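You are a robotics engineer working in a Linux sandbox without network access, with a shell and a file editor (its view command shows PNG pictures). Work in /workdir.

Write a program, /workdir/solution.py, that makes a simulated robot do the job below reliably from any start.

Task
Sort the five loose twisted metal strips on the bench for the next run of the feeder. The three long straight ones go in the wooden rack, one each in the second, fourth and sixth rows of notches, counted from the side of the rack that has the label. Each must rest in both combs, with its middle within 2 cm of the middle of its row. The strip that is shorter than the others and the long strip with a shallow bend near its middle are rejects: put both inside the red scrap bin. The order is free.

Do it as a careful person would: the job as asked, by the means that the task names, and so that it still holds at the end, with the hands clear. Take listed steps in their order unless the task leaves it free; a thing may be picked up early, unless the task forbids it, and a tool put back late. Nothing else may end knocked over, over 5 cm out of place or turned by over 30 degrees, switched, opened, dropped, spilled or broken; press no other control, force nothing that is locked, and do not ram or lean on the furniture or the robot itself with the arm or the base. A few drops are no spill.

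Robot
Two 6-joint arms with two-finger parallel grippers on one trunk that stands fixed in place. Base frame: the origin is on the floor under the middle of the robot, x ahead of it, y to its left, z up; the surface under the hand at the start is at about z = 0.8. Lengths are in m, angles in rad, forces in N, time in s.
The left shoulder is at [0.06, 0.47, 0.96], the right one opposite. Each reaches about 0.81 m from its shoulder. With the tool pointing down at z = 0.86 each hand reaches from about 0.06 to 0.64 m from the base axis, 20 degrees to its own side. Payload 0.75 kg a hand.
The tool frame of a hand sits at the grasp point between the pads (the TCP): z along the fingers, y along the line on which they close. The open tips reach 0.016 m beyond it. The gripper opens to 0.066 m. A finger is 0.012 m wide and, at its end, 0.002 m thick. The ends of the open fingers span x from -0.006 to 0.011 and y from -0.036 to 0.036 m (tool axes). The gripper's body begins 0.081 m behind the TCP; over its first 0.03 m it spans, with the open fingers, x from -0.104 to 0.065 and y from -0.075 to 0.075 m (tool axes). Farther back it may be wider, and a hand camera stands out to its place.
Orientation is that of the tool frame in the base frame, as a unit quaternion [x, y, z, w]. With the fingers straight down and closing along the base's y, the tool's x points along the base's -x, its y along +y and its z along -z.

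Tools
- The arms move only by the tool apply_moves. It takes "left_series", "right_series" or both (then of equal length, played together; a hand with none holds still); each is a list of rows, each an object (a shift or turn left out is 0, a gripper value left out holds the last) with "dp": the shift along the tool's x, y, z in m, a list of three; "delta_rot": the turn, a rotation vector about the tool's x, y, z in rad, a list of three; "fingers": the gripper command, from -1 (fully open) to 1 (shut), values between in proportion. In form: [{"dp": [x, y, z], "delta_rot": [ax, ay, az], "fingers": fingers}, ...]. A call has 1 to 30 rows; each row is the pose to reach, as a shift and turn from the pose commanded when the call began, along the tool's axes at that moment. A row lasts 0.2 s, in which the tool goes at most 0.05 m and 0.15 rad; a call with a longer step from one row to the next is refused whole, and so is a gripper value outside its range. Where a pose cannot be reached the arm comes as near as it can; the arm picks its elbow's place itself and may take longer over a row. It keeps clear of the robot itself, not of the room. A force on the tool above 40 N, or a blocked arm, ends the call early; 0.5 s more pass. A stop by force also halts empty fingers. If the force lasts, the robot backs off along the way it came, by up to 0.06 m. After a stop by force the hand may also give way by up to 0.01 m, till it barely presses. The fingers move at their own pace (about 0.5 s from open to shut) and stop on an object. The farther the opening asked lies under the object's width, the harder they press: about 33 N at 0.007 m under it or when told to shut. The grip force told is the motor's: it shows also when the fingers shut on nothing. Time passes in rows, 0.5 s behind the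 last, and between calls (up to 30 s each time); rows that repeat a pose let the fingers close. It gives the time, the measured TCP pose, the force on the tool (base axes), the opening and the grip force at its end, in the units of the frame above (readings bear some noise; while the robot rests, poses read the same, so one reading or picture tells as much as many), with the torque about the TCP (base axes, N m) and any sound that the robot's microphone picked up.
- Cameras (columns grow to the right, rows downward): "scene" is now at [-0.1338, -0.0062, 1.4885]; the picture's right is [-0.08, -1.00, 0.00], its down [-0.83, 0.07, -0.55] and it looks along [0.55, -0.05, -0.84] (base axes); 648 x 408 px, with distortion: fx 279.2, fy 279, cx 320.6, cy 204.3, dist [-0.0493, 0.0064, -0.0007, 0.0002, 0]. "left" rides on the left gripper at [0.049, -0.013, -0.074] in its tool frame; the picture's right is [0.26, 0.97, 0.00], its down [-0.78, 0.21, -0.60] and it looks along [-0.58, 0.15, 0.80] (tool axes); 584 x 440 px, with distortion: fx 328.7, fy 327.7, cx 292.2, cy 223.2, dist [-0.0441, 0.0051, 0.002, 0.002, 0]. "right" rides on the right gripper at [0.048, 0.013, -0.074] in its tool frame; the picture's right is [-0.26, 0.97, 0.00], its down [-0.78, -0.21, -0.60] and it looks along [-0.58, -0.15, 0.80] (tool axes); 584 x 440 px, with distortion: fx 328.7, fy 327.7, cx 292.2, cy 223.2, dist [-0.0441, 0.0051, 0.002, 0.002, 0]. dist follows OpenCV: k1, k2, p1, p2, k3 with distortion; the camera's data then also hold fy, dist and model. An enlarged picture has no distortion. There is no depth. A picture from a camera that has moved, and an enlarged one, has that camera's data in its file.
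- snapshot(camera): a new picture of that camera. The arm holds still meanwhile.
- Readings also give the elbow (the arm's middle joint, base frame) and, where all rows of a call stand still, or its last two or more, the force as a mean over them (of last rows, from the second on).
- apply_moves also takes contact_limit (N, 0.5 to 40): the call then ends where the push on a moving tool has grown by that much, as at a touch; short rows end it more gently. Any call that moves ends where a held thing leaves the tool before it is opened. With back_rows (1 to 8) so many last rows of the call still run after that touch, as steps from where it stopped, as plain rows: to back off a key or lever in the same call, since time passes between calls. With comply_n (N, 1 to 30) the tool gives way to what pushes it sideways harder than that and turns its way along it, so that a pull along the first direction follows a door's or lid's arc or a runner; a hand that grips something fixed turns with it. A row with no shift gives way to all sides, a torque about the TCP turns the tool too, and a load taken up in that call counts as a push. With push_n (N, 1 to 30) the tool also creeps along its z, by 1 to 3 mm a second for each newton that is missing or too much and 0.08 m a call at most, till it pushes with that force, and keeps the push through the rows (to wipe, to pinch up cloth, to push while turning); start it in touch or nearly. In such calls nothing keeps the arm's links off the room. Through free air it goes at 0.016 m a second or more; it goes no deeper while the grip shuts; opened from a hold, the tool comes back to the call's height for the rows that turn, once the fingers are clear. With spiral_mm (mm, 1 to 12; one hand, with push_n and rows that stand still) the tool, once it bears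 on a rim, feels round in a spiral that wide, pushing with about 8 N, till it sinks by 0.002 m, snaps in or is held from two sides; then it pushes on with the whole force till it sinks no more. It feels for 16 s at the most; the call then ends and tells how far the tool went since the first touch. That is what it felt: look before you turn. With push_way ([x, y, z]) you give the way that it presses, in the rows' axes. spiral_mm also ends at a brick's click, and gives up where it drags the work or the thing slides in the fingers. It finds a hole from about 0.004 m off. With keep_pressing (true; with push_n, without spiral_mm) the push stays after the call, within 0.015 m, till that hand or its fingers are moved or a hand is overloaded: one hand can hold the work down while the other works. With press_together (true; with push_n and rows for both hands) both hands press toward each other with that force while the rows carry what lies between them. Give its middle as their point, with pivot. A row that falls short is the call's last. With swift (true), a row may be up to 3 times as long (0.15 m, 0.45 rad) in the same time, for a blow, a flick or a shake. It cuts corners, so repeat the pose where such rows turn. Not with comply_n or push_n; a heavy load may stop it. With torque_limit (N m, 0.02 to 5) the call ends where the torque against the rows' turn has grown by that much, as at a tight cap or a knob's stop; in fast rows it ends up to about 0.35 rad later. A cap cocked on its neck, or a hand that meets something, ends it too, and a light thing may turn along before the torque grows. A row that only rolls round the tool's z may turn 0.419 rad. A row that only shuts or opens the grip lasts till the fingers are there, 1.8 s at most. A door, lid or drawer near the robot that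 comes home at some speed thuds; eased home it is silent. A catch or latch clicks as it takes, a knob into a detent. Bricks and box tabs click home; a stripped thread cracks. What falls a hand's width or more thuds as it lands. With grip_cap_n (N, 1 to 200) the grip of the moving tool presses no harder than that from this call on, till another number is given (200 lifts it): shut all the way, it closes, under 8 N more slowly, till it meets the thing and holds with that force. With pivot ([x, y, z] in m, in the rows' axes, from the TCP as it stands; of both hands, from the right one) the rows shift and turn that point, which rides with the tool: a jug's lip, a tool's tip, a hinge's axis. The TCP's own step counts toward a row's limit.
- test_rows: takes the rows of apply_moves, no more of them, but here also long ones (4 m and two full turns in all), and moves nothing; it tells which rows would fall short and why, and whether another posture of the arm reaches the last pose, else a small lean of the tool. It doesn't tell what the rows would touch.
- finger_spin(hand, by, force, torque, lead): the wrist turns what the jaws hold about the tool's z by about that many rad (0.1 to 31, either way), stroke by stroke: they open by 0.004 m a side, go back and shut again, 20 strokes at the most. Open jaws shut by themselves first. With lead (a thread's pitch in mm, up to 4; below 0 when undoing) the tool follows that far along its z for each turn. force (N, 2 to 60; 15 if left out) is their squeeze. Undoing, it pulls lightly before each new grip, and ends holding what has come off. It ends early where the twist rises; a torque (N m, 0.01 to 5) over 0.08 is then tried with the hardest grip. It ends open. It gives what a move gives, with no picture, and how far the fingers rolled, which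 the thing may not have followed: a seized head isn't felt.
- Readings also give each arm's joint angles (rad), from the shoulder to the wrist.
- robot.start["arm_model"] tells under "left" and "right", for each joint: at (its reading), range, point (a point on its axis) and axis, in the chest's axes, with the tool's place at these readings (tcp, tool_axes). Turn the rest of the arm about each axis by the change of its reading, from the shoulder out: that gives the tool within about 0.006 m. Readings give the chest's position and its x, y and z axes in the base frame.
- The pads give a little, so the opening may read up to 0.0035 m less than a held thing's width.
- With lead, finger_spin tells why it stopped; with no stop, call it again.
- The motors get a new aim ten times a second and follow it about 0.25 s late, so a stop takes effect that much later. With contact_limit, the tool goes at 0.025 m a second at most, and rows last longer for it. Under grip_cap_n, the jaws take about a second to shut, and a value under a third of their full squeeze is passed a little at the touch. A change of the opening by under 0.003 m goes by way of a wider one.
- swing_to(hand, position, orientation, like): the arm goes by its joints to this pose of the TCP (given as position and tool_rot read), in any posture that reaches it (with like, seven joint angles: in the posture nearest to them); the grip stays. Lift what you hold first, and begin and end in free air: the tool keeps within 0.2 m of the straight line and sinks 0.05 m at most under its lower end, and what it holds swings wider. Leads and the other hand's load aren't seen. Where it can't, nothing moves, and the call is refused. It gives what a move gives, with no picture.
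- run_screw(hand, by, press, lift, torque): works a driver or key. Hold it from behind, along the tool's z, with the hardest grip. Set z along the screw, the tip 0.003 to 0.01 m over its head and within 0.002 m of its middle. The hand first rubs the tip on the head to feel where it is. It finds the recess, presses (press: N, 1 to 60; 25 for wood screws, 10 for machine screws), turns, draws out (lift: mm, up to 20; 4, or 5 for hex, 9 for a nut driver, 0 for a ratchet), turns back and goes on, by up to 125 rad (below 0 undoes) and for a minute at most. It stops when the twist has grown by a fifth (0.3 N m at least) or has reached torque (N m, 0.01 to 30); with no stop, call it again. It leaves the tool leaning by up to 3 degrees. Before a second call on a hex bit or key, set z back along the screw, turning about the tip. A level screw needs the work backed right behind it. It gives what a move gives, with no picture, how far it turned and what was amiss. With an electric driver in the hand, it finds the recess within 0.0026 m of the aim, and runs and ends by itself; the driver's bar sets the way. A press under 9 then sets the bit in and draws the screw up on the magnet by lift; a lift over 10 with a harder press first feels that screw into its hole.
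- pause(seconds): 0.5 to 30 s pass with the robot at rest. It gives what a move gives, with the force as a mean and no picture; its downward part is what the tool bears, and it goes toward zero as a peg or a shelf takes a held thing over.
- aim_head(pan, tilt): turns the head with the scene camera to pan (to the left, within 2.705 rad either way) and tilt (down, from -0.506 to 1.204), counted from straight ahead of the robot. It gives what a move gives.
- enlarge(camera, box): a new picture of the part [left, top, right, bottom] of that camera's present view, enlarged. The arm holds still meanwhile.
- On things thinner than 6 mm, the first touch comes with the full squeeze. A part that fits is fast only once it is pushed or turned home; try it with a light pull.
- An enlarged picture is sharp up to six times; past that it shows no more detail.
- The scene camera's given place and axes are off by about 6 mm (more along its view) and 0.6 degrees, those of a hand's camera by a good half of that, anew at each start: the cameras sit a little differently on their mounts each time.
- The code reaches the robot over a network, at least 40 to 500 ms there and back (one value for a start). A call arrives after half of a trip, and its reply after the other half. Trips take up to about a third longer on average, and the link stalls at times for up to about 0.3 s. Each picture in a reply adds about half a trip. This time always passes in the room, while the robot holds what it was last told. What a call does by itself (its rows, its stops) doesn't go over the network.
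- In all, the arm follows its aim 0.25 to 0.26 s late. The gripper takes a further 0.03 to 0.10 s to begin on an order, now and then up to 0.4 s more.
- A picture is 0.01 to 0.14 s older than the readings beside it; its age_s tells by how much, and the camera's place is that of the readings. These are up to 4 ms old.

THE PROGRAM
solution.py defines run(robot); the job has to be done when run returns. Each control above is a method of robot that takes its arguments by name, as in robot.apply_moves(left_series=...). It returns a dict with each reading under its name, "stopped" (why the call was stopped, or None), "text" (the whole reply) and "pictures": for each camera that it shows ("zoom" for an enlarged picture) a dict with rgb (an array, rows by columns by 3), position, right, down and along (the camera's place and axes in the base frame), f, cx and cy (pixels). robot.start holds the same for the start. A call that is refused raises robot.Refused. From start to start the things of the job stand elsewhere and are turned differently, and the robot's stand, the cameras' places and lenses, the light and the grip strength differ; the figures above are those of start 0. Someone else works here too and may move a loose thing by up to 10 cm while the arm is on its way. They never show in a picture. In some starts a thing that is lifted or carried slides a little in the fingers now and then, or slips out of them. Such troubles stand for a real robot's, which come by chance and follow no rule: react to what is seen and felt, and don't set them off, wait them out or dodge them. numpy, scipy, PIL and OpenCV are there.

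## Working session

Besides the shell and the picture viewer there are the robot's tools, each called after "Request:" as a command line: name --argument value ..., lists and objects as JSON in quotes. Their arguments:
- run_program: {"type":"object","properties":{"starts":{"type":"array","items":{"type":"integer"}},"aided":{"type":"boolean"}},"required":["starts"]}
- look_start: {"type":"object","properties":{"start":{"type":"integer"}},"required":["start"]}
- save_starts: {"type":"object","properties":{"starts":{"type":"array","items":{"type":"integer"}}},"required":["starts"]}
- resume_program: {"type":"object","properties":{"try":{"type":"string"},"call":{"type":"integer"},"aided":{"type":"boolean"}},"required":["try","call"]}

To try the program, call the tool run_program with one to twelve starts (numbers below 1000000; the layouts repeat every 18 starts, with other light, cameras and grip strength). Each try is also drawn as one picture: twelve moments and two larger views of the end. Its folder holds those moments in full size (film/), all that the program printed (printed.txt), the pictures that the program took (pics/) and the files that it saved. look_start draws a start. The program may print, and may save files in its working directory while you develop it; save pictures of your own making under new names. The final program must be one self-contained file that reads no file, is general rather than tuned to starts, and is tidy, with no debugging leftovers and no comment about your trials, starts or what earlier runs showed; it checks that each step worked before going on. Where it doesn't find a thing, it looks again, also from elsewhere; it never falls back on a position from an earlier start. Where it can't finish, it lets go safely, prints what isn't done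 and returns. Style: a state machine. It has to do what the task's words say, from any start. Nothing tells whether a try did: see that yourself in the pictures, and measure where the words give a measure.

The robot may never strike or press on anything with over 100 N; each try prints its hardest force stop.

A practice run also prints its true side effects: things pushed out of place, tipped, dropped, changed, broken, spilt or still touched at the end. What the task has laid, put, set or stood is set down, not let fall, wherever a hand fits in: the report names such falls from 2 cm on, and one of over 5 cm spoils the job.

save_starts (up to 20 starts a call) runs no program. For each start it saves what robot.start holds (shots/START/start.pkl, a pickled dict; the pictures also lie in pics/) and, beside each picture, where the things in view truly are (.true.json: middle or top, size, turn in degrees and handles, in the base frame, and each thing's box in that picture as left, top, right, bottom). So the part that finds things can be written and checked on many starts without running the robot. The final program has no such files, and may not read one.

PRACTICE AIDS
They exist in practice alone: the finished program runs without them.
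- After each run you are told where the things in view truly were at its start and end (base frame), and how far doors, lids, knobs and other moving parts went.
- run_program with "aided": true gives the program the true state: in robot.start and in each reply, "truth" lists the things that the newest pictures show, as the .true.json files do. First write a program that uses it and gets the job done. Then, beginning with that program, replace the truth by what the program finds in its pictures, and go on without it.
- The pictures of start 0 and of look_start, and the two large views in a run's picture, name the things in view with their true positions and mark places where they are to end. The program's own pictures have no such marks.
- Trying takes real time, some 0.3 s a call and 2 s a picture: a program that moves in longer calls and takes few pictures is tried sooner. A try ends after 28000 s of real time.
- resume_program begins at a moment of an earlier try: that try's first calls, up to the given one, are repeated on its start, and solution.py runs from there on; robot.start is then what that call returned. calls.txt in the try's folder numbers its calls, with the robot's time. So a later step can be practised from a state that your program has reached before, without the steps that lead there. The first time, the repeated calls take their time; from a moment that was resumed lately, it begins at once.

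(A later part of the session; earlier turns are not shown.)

Request:
run_program --starts '[651431,627409,848033,688749,924417,57499,149498,137381,79120]'

```text
start 651431: the program ran to its end; ended at 674 s after 260 calls; force stops 0; side effects: none; picture: runs/025_start651431/film.png
truly, at the start (base frame, m): twisted metal strip middle [0.425, -0.325, 0.809], turned -90.0 degrees; sixth rack groove top [0.64, -0.28, 0.824], turned -90.0 degrees; twisted metal strip middle [0.332, -0.322, 0.809], turned -90.0 degrees; fourth rack groove top [0.58, -0.28, 0.824], turned -90.0 degrees; twisted metal strip middle [0.207, -0.275, 0.809], turned -90.0 degrees; second rack groove top [0.52, -0.28, 0.824], turned -90.0 degrees; short twisted strip middle [0.236, 0.197, 0.809], turned 98.0 degrees; red scrap bin middle [0.525, 0.129, 0.862], turned 1.0 degrees; bent twisted strip middle [0.373, 0.119, 0.809], turned 97.0 degrees; second tube brush tuft middle [0.471, 0.402, 0.814], slid to -0.0 (shut 0.0, open 0.002); first tube brush tuft middle [0.479, 0.402, 0.814], slid to -0.0 (shut 0.0, open 0.002); red emergency stop middle [0.628, 0.458, 0.892], slid to 0.0 (shut 0.0, open 0.008); third tube brush tuft middle [0.471, 0.402, 0.806], slid to -0.0 (shut 0.0, open 0.002); fourth tube brush tuft middle [0.479, 0.402, 0.806], slid to -0.0 (shut 0.0, open 0.002); black lift switch middle [0.628, 0.525, 0.876], turned to 0.0 degrees (shut 0.0, open 60.0); brass push rod middle [0.524, 0.55, 0.81], turned -89.0 degrees
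truly, at the end (base frame, m): twisted metal strip middle [0.637, -0.281, 0.833], turned -90.0 degrees; sixth rack groove top [0.638, -0.281, 0.824], turned -90.0 degrees; twisted metal strip middle [0.577, -0.28, 0.833], turned -90.0 degrees; fourth rack groove top [0.578, -0.28, 0.824], turned -90.0 degrees; twisted metal strip middle [0.518, -0.28, 0.833], turned -90.0 degrees; second rack groove top [0.518, -0.28, 0.824], turned -90.0 degrees; short twisted strip middle [0.58, 0.17, 0.813], turned 91.0 degrees; red scrap bin middle [0.525, 0.129, 0.862], turned 1.0 degrees; bent twisted strip middle [0.558, 0.14, 0.813], turned 88.0 degrees; second tube brush tuft middle [0.471, 0.402, 0.814], slid to -0.0 (shut 0.0, open 0.002); first tube brush tuft middle [0.479, 0.402, 0.814], slid to -0.0 (shut 0.0, open 0.002); third tube brush tuft middle [0.471, 0.402, 0.806], slid to -0.0 (shut 0.0, open 0.002); red emergency stop middle [0.628, 0.458, 0.892], slid to 0.0 (shut 0.0, open 0.008); brass push rod middle [0.524, 0.55, 0.81], turned -89.0 degrees; pliers middle [0.571, -0.533, 0.808], turned 0.0 degrees; black lift switch middle [0.628, 0.525, 0.876], turned to 0.0 degrees (shut 0.0, open 60.0)
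truly, parts that move: second tube brush tuft slides from 0 (shut) to 2 (open) mm: -0 at the start, -0 to -0 on the way, -0 at the end; first tube brush tuft slides from 0 (shut) to 2 (open) mm: -0 at the start, -0 to -0 on the way, -0 at the end; red emergency stop slides from 0 (shut) to 8 (open) mm: 0 at the start, 0 to 0 on the way, 0 at the end; third tube brush tuft slides from 0 (shut) to 2 (open) mm: -0 at the start, -0 to -0 on the way, -0 at the end; fourth tube brush tuft slides from 0 (shut) to 2 (open) mm: -0 at the start, -0 to -0 on the way, -0 at the end; black lift switch turns from 0 (shut) to 60 (open) degrees: 0 at the start, 0 to 0 on the way, 0 at the end; black pusher bar slides from 0 (shut) to 68 (open) mm: 0 at the start, 0 to 0 on the way, 0 at the end; green feed button slides from 0 (shut) to 5 (open) mm: -0 at the start, -0 to -0 on the way, -0 at the end
Done: three strips are racked, two are in the bin.

start 627409: the program ran to its end; ended at 612 s after 266 calls; force stops 0; side effects: none; picture: runs/025_start627409/film.png
truly, at the start (base frame, m): twisted metal strip middle [0.443, -0.334, 0.809], turned -90.0 degrees; sixth rack groove top [0.64, -0.28, 0.824], turned -90.0 degrees; twisted metal strip middle [0.338, -0.329, 0.809], turned -90.0 degrees; fourth rack groove top [0.58, -0.28, 0.824], turned -90.0 degrees; twisted metal strip middle [0.231, -0.327, 0.809], turned -90.0 degrees; second rack groove top [0.52, -0.28, 0.824], turned -90.0 degrees; short twisted strip middle [0.262, 0.222, 0.809], turned 95.0 degrees; red scrap bin middle [0.522, 0.084, 0.862], turned -170.0 degrees; bent twisted strip middle [0.379, 0.12, 0.809], turned -90.0 degrees; second tube brush tuft middle [0.471,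 0.402, 0.814], slid to -0.0 (shut 0.0, open 0.002); first tube brush tuft middle [0.479, 0.402, 0.814], slid to -0.0 (shut 0.0, open 0.002); red emergency stop middle [0.628, 0.458, 0.892], slid to 0.0 (shut 0.0, open 0.008); third tube brush tuft middle [0.471, 0.402, 0.806], slid to -0.0 (shut 0.0, open 0.002); fourth tube brush tuft middle [0.479, 0.402, 0.806], slid to -0.0 (shut 0.0, open 0.002); black lift switch middle [0.628, 0.525, 0.876], turned to 0.0 degrees (shut 0.0, open 60.0); brass push rod middle [0.524, 0.55, 0.81], turned -89.0 degrees
truly, at the end (base frame, m): twisted metal strip middle [0.648, -0.277, 0.833], turned -90.0 degrees; sixth rack groove top [0.647, -0.279, 0.824], turned -90.0 degrees; twisted metal strip middle [0.588, -0.278, 0.833], turned -90.0 degrees; fourth rack groove top [0.587, -0.279, 0.824], turned -90.0 degrees; twisted metal strip middle [0.526, -0.278, 0.833], turned -90.0 degrees; second rack groove top [0.527, -0.279, 0.824], turned -90.0 degrees; short twisted strip middle [0.573, 0.13, 0.813], turned 100.0 degrees; red scrap bin middle [0.522, 0.084, 0.862], turned -170.0 degrees; bent twisted strip middle [0.563, 0.099, 0.813], turned -82.0 degrees; second tube brush tuft middle [0.471, 0.402, 0.814], slid to -0.0 (shut 0.0, open 0.002); first tube brush tuft middle [0.479, 0.402, 0.814], slid to -0.0 (shut 0.0, open 0.002); third tube brush tuft middle [0.471, 0.402, 0.806], slid to -0.0 (shut 0.0, open 0.002); fourth tube brush tuft middle [0.479, 0.402, 0.806], slid to -0.0 (shut 0.0, open 0.002); red emergency stop middle [0.628, 0.458, 0.892], slid to 0.0 (shut 0.0, open 0.008); brass push rod middle [0.524, 0.55, 0.81], turned -89.0 degrees; pliers middle [0.571, -0.533, 0.808], turned 0.0 degrees
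truly, parts that move: second tube brush tuft slides from 0 (shut) to 2 (open) mm: -0 at the start, -0 to -0 on the way, -0 at the end; first tube brush tuft slides from 0 (shut) to 2 (open) mm: -0 at the start, -0 to -0 on the way, -0 at the end; red emergency stop slides from 0 (shut) to 8 (open) mm: 0 at the start, 0 to 0 on the way, 0 at the end; third tube brush tuft slides from 0 (shut) to 2 (open) mm: -0 at the start, -0 to -0 on the way, -0 at the end; fourth tube brush tuft slides from 0 (shut) to 2 (open) mm: -0 at the start, -0 to -0 on the way, -0 at the end; black lift switch turns from 0 (shut) to 60 (open) degrees: 0 at the start, 0 to 0 on the way, 0 at the end; green feed button slides from 0 (shut) to 5 (open) mm: -0 at the start, -0 to -0 on the way, -0 at the end; wooden strip lift slides from 0 (shut) to 50 (open) mm: -0 at the start, -0 to -0 on the way, -0 at the end
Done: three strips are racked, two are in the bin.

start 848033: the program ran to its end; ended at 566 s after 270 calls; force stops 0; side effects: none; picture: runs/025_start848033/film.png
truly, at the start (base frame, m): twisted metal strip middle [0.41, -0.38, 0.809], turned -90.0 degrees; sixth rack groove top [0.64, -0.33, 0.824], turned -90.0 degrees; twisted metal strip middle [0.316, -0.38, 0.809], turned -90.0 degrees; fourth rack groove top [0.58, -0.33, 0.824], turned -90.0 degrees; twisted metal strip middle [0.278, -0.376, 0.809], turned -90.0 degrees; second rack groove top [0.52, -0.33, 0.824], turned -90.0 degrees; short twisted strip middle [0.297, 0.057, 0.809], turned -98.0 degrees; red scrap bin middle [0.534, 0.043, 0.862], turned 2.0 degrees; bent twisted strip middle [0.384, 0.014, 0.809], turned 83.0 degrees; red emergency stop middle [0.628, 0.408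, 0.892], slid to 0.0 (shut 0.0, open 0.008); black lift switch middle [0.628, 0.475, 0.876], turned to 0.0 degrees (shut 0.0, open 60.0); second tube brush tuft middle [0.471, 0.352, 0.814], slid to -0.0 (shut 0.0, open 0.002); first tube brush tuft middle [0.479, 0.352, 0.814], slid to -0.0 (shut 0.0, open 0.002); brass push rod middle [0.524, 0.5, 0.81], turned -89.0 degrees; third tube brush tuft middle [0.471, 0.352, 0.806], slid to -0.0 (shut 0.0, open 0.002); green feed button middle [0.628, 0.54, 0.87], slid to -0.0 (shut 0.0, open 0.005)
truly, at the end (base frame, m): twisted metal strip middle [0.639, -0.33, 0.833], turned -90.0 degrees; sixth rack groove top [0.64, -0.33, 0.824], turned -90.0 degrees; twisted metal strip middle [0.579, -0.332, 0.833], turned -90.0 degrees; fourth rack groove top [0.58, -0.33, 0.824], turned -90.0 degrees; twisted metal strip middle [0.52, -0.329, 0.833], turned -90.0 degrees; second rack groove top [0.52, -0.33, 0.824], turned -90.0 degrees; short twisted strip middle [0.601, 0.088, 0.813], turned -83.0 degrees; red scrap bin middle [0.541, 0.043, 0.862], turned 5.0 degrees; bent twisted strip middle [0.584, 0.051, 0.812], turned 97.0 degrees; second tube brush tuft middle [0.471, 0.352, 0.814], slid to -0.0 (shut 0.0, open 0.002); first tube brush tuft middle [0.479, 0.352, 0.814], slid to -0.0 (shut 0.0, open 0.002); third tube brush tuft middle [0.471, 0.352, 0.806], slid to -0.0 (shut 0.0, open 0.002); brass push rod middle [0.524, 0.5, 0.81], turned -89.0 degrees; red emergency stop middle [0.628, 0.408, 0.892], slid to 0.0 (shut 0.0, open 0.008); black lift switch middle [0.628, 0.475, 0.876], turned to 0.0 degrees (shut 0.0, open 60.0); green feed button middle [0.628, 0.54, 0.87], slid to -0.0 (shut 0.0, open 0.005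)
truly, parts that move: red emergency stop slides from 0 (shut) to 8 (open) mm: 0 at the start, 0 to 0 on the way, 0 at the end; black lift switch turns from 0 (shut) to 60 (open) degrees: 0 at the start, 0 to 0 on the way, 0 at the end; second tube brush tuft slides from 0 (shut) to 2 (open) mm: -0 at the start, -0 to -0 on the way, -0 at the end; first tube brush tuft slides from 0 (shut) to 2 (open) mm: -0 at the start, -0 to -0 on the way, -0 at the end; third tube brush tuft slides from 0 (shut) to 2 (open) mm: -0 at the start, -0 to -0 on the way, -0 at the end; green feed button slides from 0 (shut) to 5 (open) mm: -0 at the start, -0 to -0 on the way, -0 at the end; fourth tube brush tuft slides from 0 (shut) to 2 (open) mm: -0 at the start, -0 to -0 on the way, -0 at the end; black pusher bar slides from 0 (shut) to 68 (open) mm: 0 at the start, 0 to 0 on the way, 0 at the end
Done: three strips are racked, two are in the bin.

start 688749: the program ran to its end; ended at 575 s after 268 calls; force stops 0; side effects: none; picture: runs/025_start688749/film.png
truly, at the start (base frame, m): twisted metal strip middle [0.41, -0.33, 0.809], turned -90.0 degrees; sixth rack groove top [0.64, -0.28, 0.824], turned -90.0 degrees; twisted metal strip middle [0.342, -0.326, 0.809], turned -90.0 degrees; fourth rack groove top [0.58, -0.28, 0.824], turned -90.0 degrees; twisted metal strip middle [0.257, -0.323, 0.809], turned -90.0 degrees; second rack groove top [0.52, -0.28, 0.824], turned -90.0 degrees; short twisted strip middle [0.309, 0.084, 0.809], turned 91.0 degrees; red scrap bin middle [0.516, 0.14, 0.862], turned -180.0 degrees; bent twisted strip middle [0.362, 0.08, 0.809], turned -93.0 degrees; second tube brush tuft middle [0.471, 0.402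, 0.814], slid to -0.0 (shut 0.0, open 0.002); first tube brush tuft middle [0.479, 0.402, 0.814], slid to -0.0 (shut 0.0, open 0.002); red emergency stop middle [0.628, 0.458, 0.892], slid to 0.0 (shut 0.0, open 0.008); third tube brush tuft middle [0.471, 0.402, 0.806], slid to -0.0 (shut 0.0, open 0.002); fourth tube brush tuft middle [0.479, 0.402, 0.806], slid to -0.0 (shut 0.0, open 0.002); black lift switch middle [0.628, 0.525, 0.876], turned to 0.0 degrees (shut 0.0, open 60.0); brass push rod middle [0.524, 0.55, 0.81], turned -89.0 degrees
truly, at the end (base frame, m): twisted metal strip middle [0.637, -0.28, 0.833], turned -90.0 degrees; sixth rack groove top [0.638, -0.281, 0.824], turned -90.0 degrees; twisted metal strip middle [0.577, -0.283, 0.833], turned -90.0 degrees; fourth rack groove top [0.578, -0.28, 0.824], turned -90.0 degrees; twisted metal strip middle [0.518, -0.279, 0.833], turned -90.0 degrees; second rack groove top [0.518, -0.28, 0.824], turned -90.0 degrees; short twisted strip middle [0.568, 0.178, 0.813], turned 89.0 degrees; red scrap bin middle [0.516, 0.14, 0.862], turned -180.0 degrees; bent twisted strip middle [0.519, 0.149, 0.813], turned -87.0 degrees; second tube brush tuft middle [0.471, 0.402, 0.814], slid to -0.0 (shut 0.0, open 0.002); first tube brush tuft middle [0.479, 0.402, 0.814], slid to -0.0 (shut 0.0, open 0.002); third tube brush tuft middle [0.471, 0.402, 0.806], slid to -0.0 (shut 0.0, open 0.002); fourth tube brush tuft middle [0.479, 0.402, 0.806], slid to -0.0 (shut 0.0, open 0.002); red emergency stop middle [0.628, 0.458, 0.892], slid to 0.0 (shut 0.0, open 0.008); brass push rod middle [0.524, 0.55, 0.81], turned -89.0 degrees; pliers middle [0.571, -0.533, 0.808], turned 0.0 degrees
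truly, parts that move: second tube brush tuft slides from 0 (shut) to 2 (open) mm: -0 at the start, -0 to -0 on the way, -0 at the end; first tube brush tuft slides from 0 (shut) to 2 (open) mm: -0 at the start, -0 to -0 on the way, -0 at the end; red emergency stop slides from 0 (shut) to 8 (open) mm: 0 at the start, 0 to 0 on the way, 0 at the end; third tube brush tuft slides from 0 (shut) to 2 (open) mm: -0 at the start, -0 to -0 on the way, -0 at the end; fourth tube brush tuft slides from 0 (shut) to 2 (open) mm: -0 at the start, -0 to -0 on the way, -0 at the end; black lift switch turns from 0 (shut) to 60 (open) degrees: 0 at the start, 0 to 0 on the way, 0 at the end; black pusher bar slides from 0 (shut) to 68 (open) mm: 0 at the start, 0 to 0 on the way, 0 at the end; green feed button slides from 0 (shut) to 5 (open) mm: -0 at the start, -0 to -0 on the way, -0 at the end
Done: three strips are racked, two are in the bin.

start 924417: the program ran to its end; ended at 700 s after 287 calls; force stops 0; side effects: none; picture: runs/025_start924417/film.png
truly, at the start (base frame, m): twisted metal strip middle [0.474, -0.33, 0.809], turned -90.0 degrees; sixth rack groove top [0.69, -0.28, 0.824], turned -90.0 degrees; twisted metal strip middle [0.364, -0.326, 0.809], turned -90.0 degrees; fourth rack groove top [0.63, -0.28, 0.824], turned -90.0 degrees; twisted metal strip middle [0.304, -0.313, 0.809], turned -90.0 degrees; second rack groove top [0.57, -0.28, 0.824], turned -90.0 degrees; short twisted strip middle [0.275, 0.195, 0.809], turned 102.0 degrees; red scrap bin middle [0.587, 0.127, 0.862], turned 164.0 degrees; bent twisted strip middle [0.406, 0.089, 0.809], turned 82.0 degrees; second tube brush tuft middle [0.521, 0.402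, 0.814], slid to -0.0 (shut 0.0, open 0.002); first tube brush tuft middle [0.529, 0.402, 0.814], slid to -0.0 (shut 0.0, open 0.002); third tube brush tuft middle [0.521, 0.402, 0.806], slid to -0.0 (shut 0.0, open 0.002); red emergency stop middle [0.678, 0.458, 0.892], slid to 0.0 (shut 0.0, open 0.008); brass push rod middle [0.574, 0.55, 0.81], turned -89.0 degrees; black lift switch middle [0.678, 0.525, 0.876], turned to 0.0 degrees (shut 0.0, open 60.0); green feed button middle [0.678, 0.59, 0.87], slid to -0.0 (shut 0.0, open 0.005)
truly, at the end (base frame, m): twisted metal strip middle [0.691, -0.279, 0.833], turned -90.0 degrees; sixth rack groove top [0.69, -0.28, 0.824], turned -90.0 degrees; twisted metal strip middle [0.629, -0.279, 0.833], turned -90.0 degrees; fourth rack groove top [0.63, -0.28, 0.824], turned -90.0 degrees; twisted metal strip middle [0.57, -0.277, 0.833], turned -90.0 degrees; second rack groove top [0.57, -0.28, 0.824], turned -90.0 degrees; short twisted strip middle [0.637, 0.088, 0.813], turned 69.0 degrees; red scrap bin middle [0.587, 0.126, 0.862], turned 164.0 degrees; bent twisted strip middle [0.627, 0.134, 0.813], turned 68.0 degrees; second tube brush tuft middle [0.521, 0.402, 0.814], slid to -0.0 (shut 0.0, open 0.002); first tube brush tuft middle [0.529, 0.402, 0.814], slid to -0.0 (shut 0.0, open 0.002); third tube brush tuft middle [0.521, 0.402, 0.806], slid to -0.0 (shut 0.0, open 0.002)
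truly, parts that move: second tube brush tuft slides from 0 (shut) to 2 (open) mm: -0 at the start, -0 to -0 on the way, -0 at the end; first tube brush tuft slides from 0 (shut) to 2 (open) mm: -0 at the start, -0 to -0 on the way, -0 at the end; third tube brush tuft slides from 0 (shut) to 2 (open) mm: -0 at the start, -0 to -0 on the way, -0 at the end; red emergency stop slides from 0 (shut) to 8 (open) mm: 0 at the start, 0 to 0 on the way, 0 at the end; black lift switch turns from 0 (shut) to 60 (open) degrees: 0 at the start, 0 to 0 on the way, 0 at the end; green feed button slides from 0 (shut) to 5 (open) mm: -0 at the start, -0 to -0 on the way, -0 at the end; fourth tube brush tuft slides from 0 (shut) to 2 (open) mm: -0 at the start, -0 to -0 on the way, -0 at the end; black pusher bar slides from 0 (shut) to 68 (open) mm: 0 at the start, 0 to 0 on the way, 0 at the end
Done: three strips are racked, two are in the bin.

start 57499: the program ran to its end; ended at 598 s after 279 calls; force stops 0; side effects: none; picture: runs/025_start57499/film.png
truly, at the start (base frame, m): twisted metal strip middle [0.449, -0.336, 0.809], turned -90.0 degrees; sixth rack groove top [0.69, -0.28, 0.824], turned -90.0 degrees; twisted metal strip middle [0.373, -0.327, 0.809], turned -90.0 degrees; fourth rack groove top [0.63, -0.28, 0.824], turned -90.0 degrees; twisted metal strip middle [0.278, -0.298, 0.809], turned -90.0 degrees; second rack groove top [0.57, -0.28, 0.824], turned -90.0 degrees; short twisted strip middle [0.313, 0.136, 0.809], turned 67.0 degrees; red scrap bin middle [0.57, 0.12, 0.862], turned 0.0 degrees; bent twisted strip middle [0.428, 0.144, 0.809], turned 86.0 degrees; second tube brush tuft middle [0.521, 0.402,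 0.814], slid to -0.0 (shut 0.0, open 0.002); first tube brush tuft middle [0.529, 0.402, 0.814], slid to -0.0 (shut 0.0, open 0.002); third tube brush tuft middle [0.521, 0.402, 0.806], slid to -0.0 (shut 0.0, open 0.002); red emergency stop middle [0.678, 0.458, 0.892], slid to 0.0 (shut 0.0, open 0.008); brass push rod middle [0.574, 0.55, 0.81], turned -89.0 degrees; black lift switch middle [0.678, 0.525, 0.876], turned to 0.0 degrees (shut 0.0, open 60.0); green feed button middle [0.678, 0.59, 0.87], slid to -0.0 (shut 0.0, open 0.005)
truly, at the end (base frame, m): twisted metal strip middle [0.693, -0.28, 0.833], turned -90.0 degrees; sixth rack groove top [0.694, -0.28, 0.824], turned -90.0 degrees; twisted metal strip middle [0.633, -0.279, 0.833], turned -90.0 degrees; fourth rack groove top [0.634, -0.28, 0.824], turned -90.0 degrees; twisted metal strip middle [0.573, -0.28, 0.833], turned -90.0 degrees; second rack groove top [0.574, -0.28, 0.824], turned -90.0 degrees; short twisted strip middle [0.623, 0.16, 0.813], turned 89.0 degrees; red scrap bin middle [0.57, 0.12, 0.862], turned 0.0 degrees; bent twisted strip middle [0.623, 0.127, 0.819], turned 93.0 degrees; second tube brush tuft middle [0.521, 0.402, 0.814], slid to -0.0 (shut 0.0, open 0.002); first tube brush tuft middle [0.529, 0.402, 0.814], slid to -0.0 (shut 0.0, open 0.002); third tube brush tuft middle [0.521, 0.402, 0.806], slid to -0.0 (shut 0.0, open 0.002)
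truly, parts that move: second tube brush tuft slides from 0 (shut) to 2 (open) mm: -0 at the start, -0 to -0 on the way, -0 at the end; first tube brush tuft slides from 0 (shut) to 2 (open) mm: -0 at the start, -0 to -0 on the way, -0 at the end; third tube brush tuft slides from 0 (shut) to 2 (open) mm: -0 at the start, -0 to -0 on the way, -0 at the end; red emergency stop slides from 0 (shut) to 8 (open) mm: 0 at the start, 0 to 0 on the way, 0 at the end; black lift switch turns from 0 (shut) to 60 (open) degrees: 0 at the start, 0 to 0 on the way, 0 at the end; green feed button slides from 0 (shut) to 5 (open) mm: -0 at the start, -0 to -0 on the way, -0 at the end; wooden strip lift slides from 0 (shut) to 50 (open) mm: -0 at the start, -0 to -0 on the way, -0 at the end; fourth tube brush tuft slides from 0 (shut) to 2 (open) mm: -0 at the start, -0 to -0 on the way, -0 at the end
Done: three strips are racked, two are in the bin.

start 149498: the program ran to its end; ended at 568 s after 272 calls; force stops 0; side effects: none; picture: runs/025_start149498/film.png
truly, at the start (base frame, m): twisted metal strip middle [0.441, -0.285, 0.809], turned -90.0 degrees; sixth rack groove top [0.64, -0.23, 0.824], turned -90.0 degrees; twisted metal strip middle [0.35, -0.28, 0.809], turned -90.0 degrees; fourth rack groove top [0.58, -0.23, 0.824], turned -90.0 degrees; twisted metal strip middle [0.272, -0.266, 0.809], turned -90.0 degrees; second rack groove top [0.52, -0.23, 0.824], turned -90.0 degrees; short twisted strip middle [0.26, 0.177, 0.809], turned 94.0 degrees; red scrap bin middle [0.52, 0.17, 0.862], turned 0.0 degrees; bent twisted strip middle [0.378, 0.068, 0.809], turned -83.0 degrees
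truly, at the end (base frame, m): twisted metal strip middle [0.64, -0.229, 0.833], turned -90.0 degrees; sixth rack groove top [0.641, -0.23, 0.824], turned -90.0 degrees; twisted metal strip middle [0.582, -0.23, 0.833], turned -90.0 degrees; fourth rack groove top [0.581, -0.23, 0.824], turned -90.0 degrees; twisted metal strip middle [0.52, -0.23, 0.833], turned -90.0 degrees; second rack groove top [0.521, -0.231, 0.824], turned -90.0 degrees; short twisted strip middle [0.585, 0.212, 0.813], turned 90.0 degrees; red scrap bin middle [0.52, 0.17, 0.862], turned 0.0 degrees; bent twisted strip middle [0.573, 0.18, 0.813], turned -90.0 degrees; second tube brush tuft middle [0.471, 0.452, 0.814], slid to -0.0 (shut 0.0, open 0.002); first tube brush tuft middle [0.479, 0.452, 0.814], slid to -0.0 (shut 0.0, open 0.002); third tube brush tuft middle [0.471, 0.452, 0.806], slid to -0.0 (shut 0.0, open 0.002); fourth tube brush tuft middle [0.479, 0.452, 0.806], slid to -0.0 (shut 0.0, open 0.002); red emergency stop middle [0.628, 0.508, 0.892], slid to 0.0 (shut 0.0, open 0.008); pliers middle [0.571, -0.483, 0.808], turned 0.0 degrees; black lift switch middle [0.628, 0.575, 0.876], turned to 0.0 degrees (shut 0.0, open 60.0)
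truly, parts that move: first tube brush tuft slides from 0 (shut) to 2 (open) mm: -0 at the start, -0 to -0 on the way, -0 at the end; third tube brush tuft slides from 0 (shut) to 2 (open) mm: -0 at the start, -0 to -0 on the way, -0 at the end; red emergency stop slides from 0 (shut) to 8 (open) mm: 0 at the start, 0 to 0 on the way, 0 at the end; black lift switch turns from 0 (shut) to 60 (open) degrees: 0 at the start, 0 to 0 on the way, 0 at the end; second tube brush tuft slides from 0 (shut) to 2 (open) mm: -0 at the start, -0 to -0 on the way, -0 at the end; wooden strip lift slides from 0 (shut) to 50 (open) mm: -0 at the start, -0 to -0 on the way, -0 at the end; fourth tube brush tuft slides from 0 (shut) to 2 (open) mm: -0 at the start, -0 to -0 on the way, -0 at the end; green feed button slides from 0 (shut) to 5 (open) mm: -0 at the start, -0 to -0 on the way, -0 at the end
Done: three strips are racked, two are in the bin.

start 137381: the program ran to its end; ended at 559 s after 261 calls; force stops 0; side effects: none; picture: runs/025_start137381/film.png
truly, at the start (base frame, m): twisted metal strip middle [0.434, -0.388, 0.809], turned -90.0 degrees; sixth rack groove top [0.64, -0.33, 0.824], turned -90.0 degrees; twisted metal strip middle [0.358, -0.382, 0.809], turned -90.0 degrees; fourth rack groove top [0.58, -0.33, 0.824], turned -90.0 degrees; twisted metal strip middle [0.231, -0.344, 0.809], turned -90.0 degrees; second rack groove top [0.52, -0.33, 0.824], turned -90.0 degrees; short twisted strip middle [0.241, 0.054, 0.809], turned 73.0 degrees; red scrap bin middle [0.53, 0.091, 0.862], turned -179.0 degrees; bent twisted strip middle [0.353, 0.083, 0.809], turned -94.0 degrees; second tube brush tuft middle [0.471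, 0.352, 0.814], slid to -0.0 (shut 0.0, open 0.002); first tube brush tuft middle [0.479, 0.352, 0.814], slid to -0.0 (shut 0.0, open 0.002); third tube brush tuft middle [0.471, 0.352, 0.806], slid to -0.0 (shut 0.0, open 0.002); brass push rod middle [0.524, 0.5, 0.81], turned -89.0 degrees; red emergency stop middle [0.628, 0.408, 0.892], slid to 0.0 (shut 0.0, open 0.008); black lift switch middle [0.628, 0.475, 0.876], turned to 0.0 degrees (shut 0.0, open 60.0); green feed button middle [0.628, 0.54, 0.87], slid to -0.0 (shut 0.0, open 0.005)
truly, at the end (base frame, m): twisted metal strip middle [0.638, -0.33, 0.833], turned -90.0 degrees; sixth rack groove top [0.64, -0.33, 0.824], turned -90.0 degrees; twisted metal strip middle [0.578, -0.329, 0.833], turned -90.0 degrees; fourth rack groove top [0.58, -0.33, 0.824], turned -90.0 degrees; twisted metal strip middle [0.519, -0.33, 0.833], turned -90.0 degrees; second rack groove top [0.52, -0.33, 0.824], turned -90.0 degrees; short twisted strip middle [0.586, 0.132, 0.813], turned 91.0 degrees; red scrap bin middle [0.53, 0.091, 0.862], turned -179.0 degrees; bent twisted strip middle [0.599, 0.095, 0.826], turned -93.0 degrees; second tube brush tuft middle [0.471, 0.352, 0.814], slid to -0.0 (shut 0.0, open 0.002); first tube brush tuft middle [0.479, 0.352, 0.814], slid to -0.0 (shut 0.0, open 0.002); third tube brush tuft middle [0.471, 0.352, 0.806], slid to -0.0 (shut 0.0, open 0.002); brass push rod middle [0.524, 0.5, 0.81], turned -89.0 degrees; red emergency stop middle [0.628, 0.408, 0.892], slid to 0.0 (shut 0.0, open 0.008); black lift switch middle [0.628, 0.475, 0.876], turned to 0.0 degrees (shut 0.0, open 60.0); green feed button middle [0.628, 0.54, 0.87], slid to -0.0 (shut 0.0, open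 0.005)
truly, parts that move: second tube brush tuft slides from 0 (shut) to 2 (open) mm: -0 at the start, -0 to -0 on the way, -0 at the end; first tube brush tuft slides from 0 (shut) to 2 (open) mm: -0 at the start, -0 to -0 on the way, -0 at the end; third tube brush tuft slides from 0 (shut) to 2 (open) mm: -0 at the start, -0 to -0 on the way, -0 at the end; red emergency stop slides from 0 (shut) to 8 (open) mm: 0 at the start, 0 to 0 on the way, 0 at the end; black lift switch turns from 0 (shut) to 60 (open) degrees: 0 at the start, 0 to 0 on the way, 0 at the end; green feed button slides from 0 (shut) to 5 (open) mm: -0 at the start, -0 to -0 on the way, -0 at the end; black pusher bar slides from 0 (shut) to 68 (open) mm: 0 at the start, 0 to 0 on the way, 0 at the end; blue reset button slides from 0 (shut) to 5 (open) mm: -0 at the start, -0 to -0 on the way, -0 at the end
Done: three strips are racked, two are in the bin.

start 79120: the program ran to its end; ended at 605 s after 268 calls; force stops 0; side effects: none; picture: runs/025_start79120/film.png
truly, at the start (base frame, m): twisted metal strip middle [0.487, -0.328, 0.809], turned -90.0 degrees; sixth rack groove top [0.69, -0.28, 0.824], turned -90.0 degrees; twisted metal strip middle [0.429, -0.332, 0.809], turned -90.0 degrees; fourth rack groove top [0.63, -0.28, 0.824], turned -90.0 degrees; twisted metal strip middle [0.268, -0.279, 0.809], turned -90.0 degrees; second rack groove top [0.57, -0.28, 0.824], turned -90.0 degrees; short twisted strip middle [0.312, 0.134, 0.809], turned -81.0 degrees; red scrap bin middle [0.57, 0.12, 0.862], turned 0.0 degrees; bent twisted strip middle [0.393, 0.138, 0.809], turned -91.0 degrees; second tube brush tuft middle [0.521, 0.402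, 0.814], slid to -0.0 (shut 0.0, open 0.002); first tube brush tuft middle [0.529, 0.402, 0.814], slid to -0.0 (shut 0.0, open 0.002); third tube brush tuft middle [0.521, 0.402, 0.806], slid to -0.0 (shut 0.0, open 0.002); red emergency stop middle [0.678, 0.458, 0.892], slid to 0.0 (shut 0.0, open 0.008); black lift switch middle [0.678, 0.525, 0.876], turned to 0.0 degrees (shut 0.0, open 60.0); brass push rod middle [0.574, 0.55, 0.81], turned -89.0 degrees; green feed button middle [0.678, 0.59, 0.87], slid to -0.0 (shut 0.0, open 0.005)
truly, at the end (base frame, m): twisted metal strip middle [0.691, -0.278, 0.833], turned -90.0 degrees; sixth rack groove top [0.691, -0.28, 0.824], turned -90.0 degrees; twisted metal strip middle [0.632, -0.279, 0.833], turned -90.0 degrees; fourth rack groove top [0.631, -0.28, 0.824], turned -90.0 degrees; twisted metal strip middle [0.571, -0.28, 0.833], turned -91.0 degrees; second rack groove top [0.571, -0.279, 0.824], turned -90.0 degrees; short twisted strip middle [0.615, 0.163, 0.813], turned -91.0 degrees; red scrap bin middle [0.57, 0.12, 0.862], turned 0.0 degrees; bent twisted strip middle [0.635, 0.129, 0.812], turned -94.0 degrees; second tube brush tuft middle [0.521, 0.402, 0.814], slid to -0.0 (shut 0.0, open 0.002); first tube brush tuft middle [0.529, 0.402, 0.814], slid to -0.0 (shut 0.0, open 0.002); third tube brush tuft middle [0.521, 0.402, 0.806], slid to -0.0 (shut 0.0, open 0.002)
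truly, parts that move: second tube brush tuft slides from 0 (shut) to 2 (open) mm: -0 at the start, -0 to -0 on the way, -0 at the end; first tube brush tuft slides from 0 (shut) to 2 (open) mm: -0 at the start, -0 to -0 on the way, -0 at the end; third tube brush tuft slides from 0 (shut) to 2 (open) mm: -0 at the start, -0 to -0 on the way, -0 at the end; red emergency stop slides from 0 (shut) to 8 (open) mm: 0 at the start, 0 to 0 on the way, 0 at the end; black lift switch turns from 0 (shut) to 60 (open) degrees: 0 at the start, 0 to 0 on the way, 0 at the end; green feed button slides from 0 (shut) to 5 (open) mm: -0 at the start, -0 to -0 on the way, -0 at the end; black pusher bar slides from 0 (shut) to 68 (open) mm: 0 at the start, 0 to 0 on the way, 0 at the end; fourth tube brush tuft slides from 0 (shut) to 2 (open) mm: -0 at the start, -0 to -0 on the way, -0 at the end
Done: three strips are racked, two are in the bin.
```

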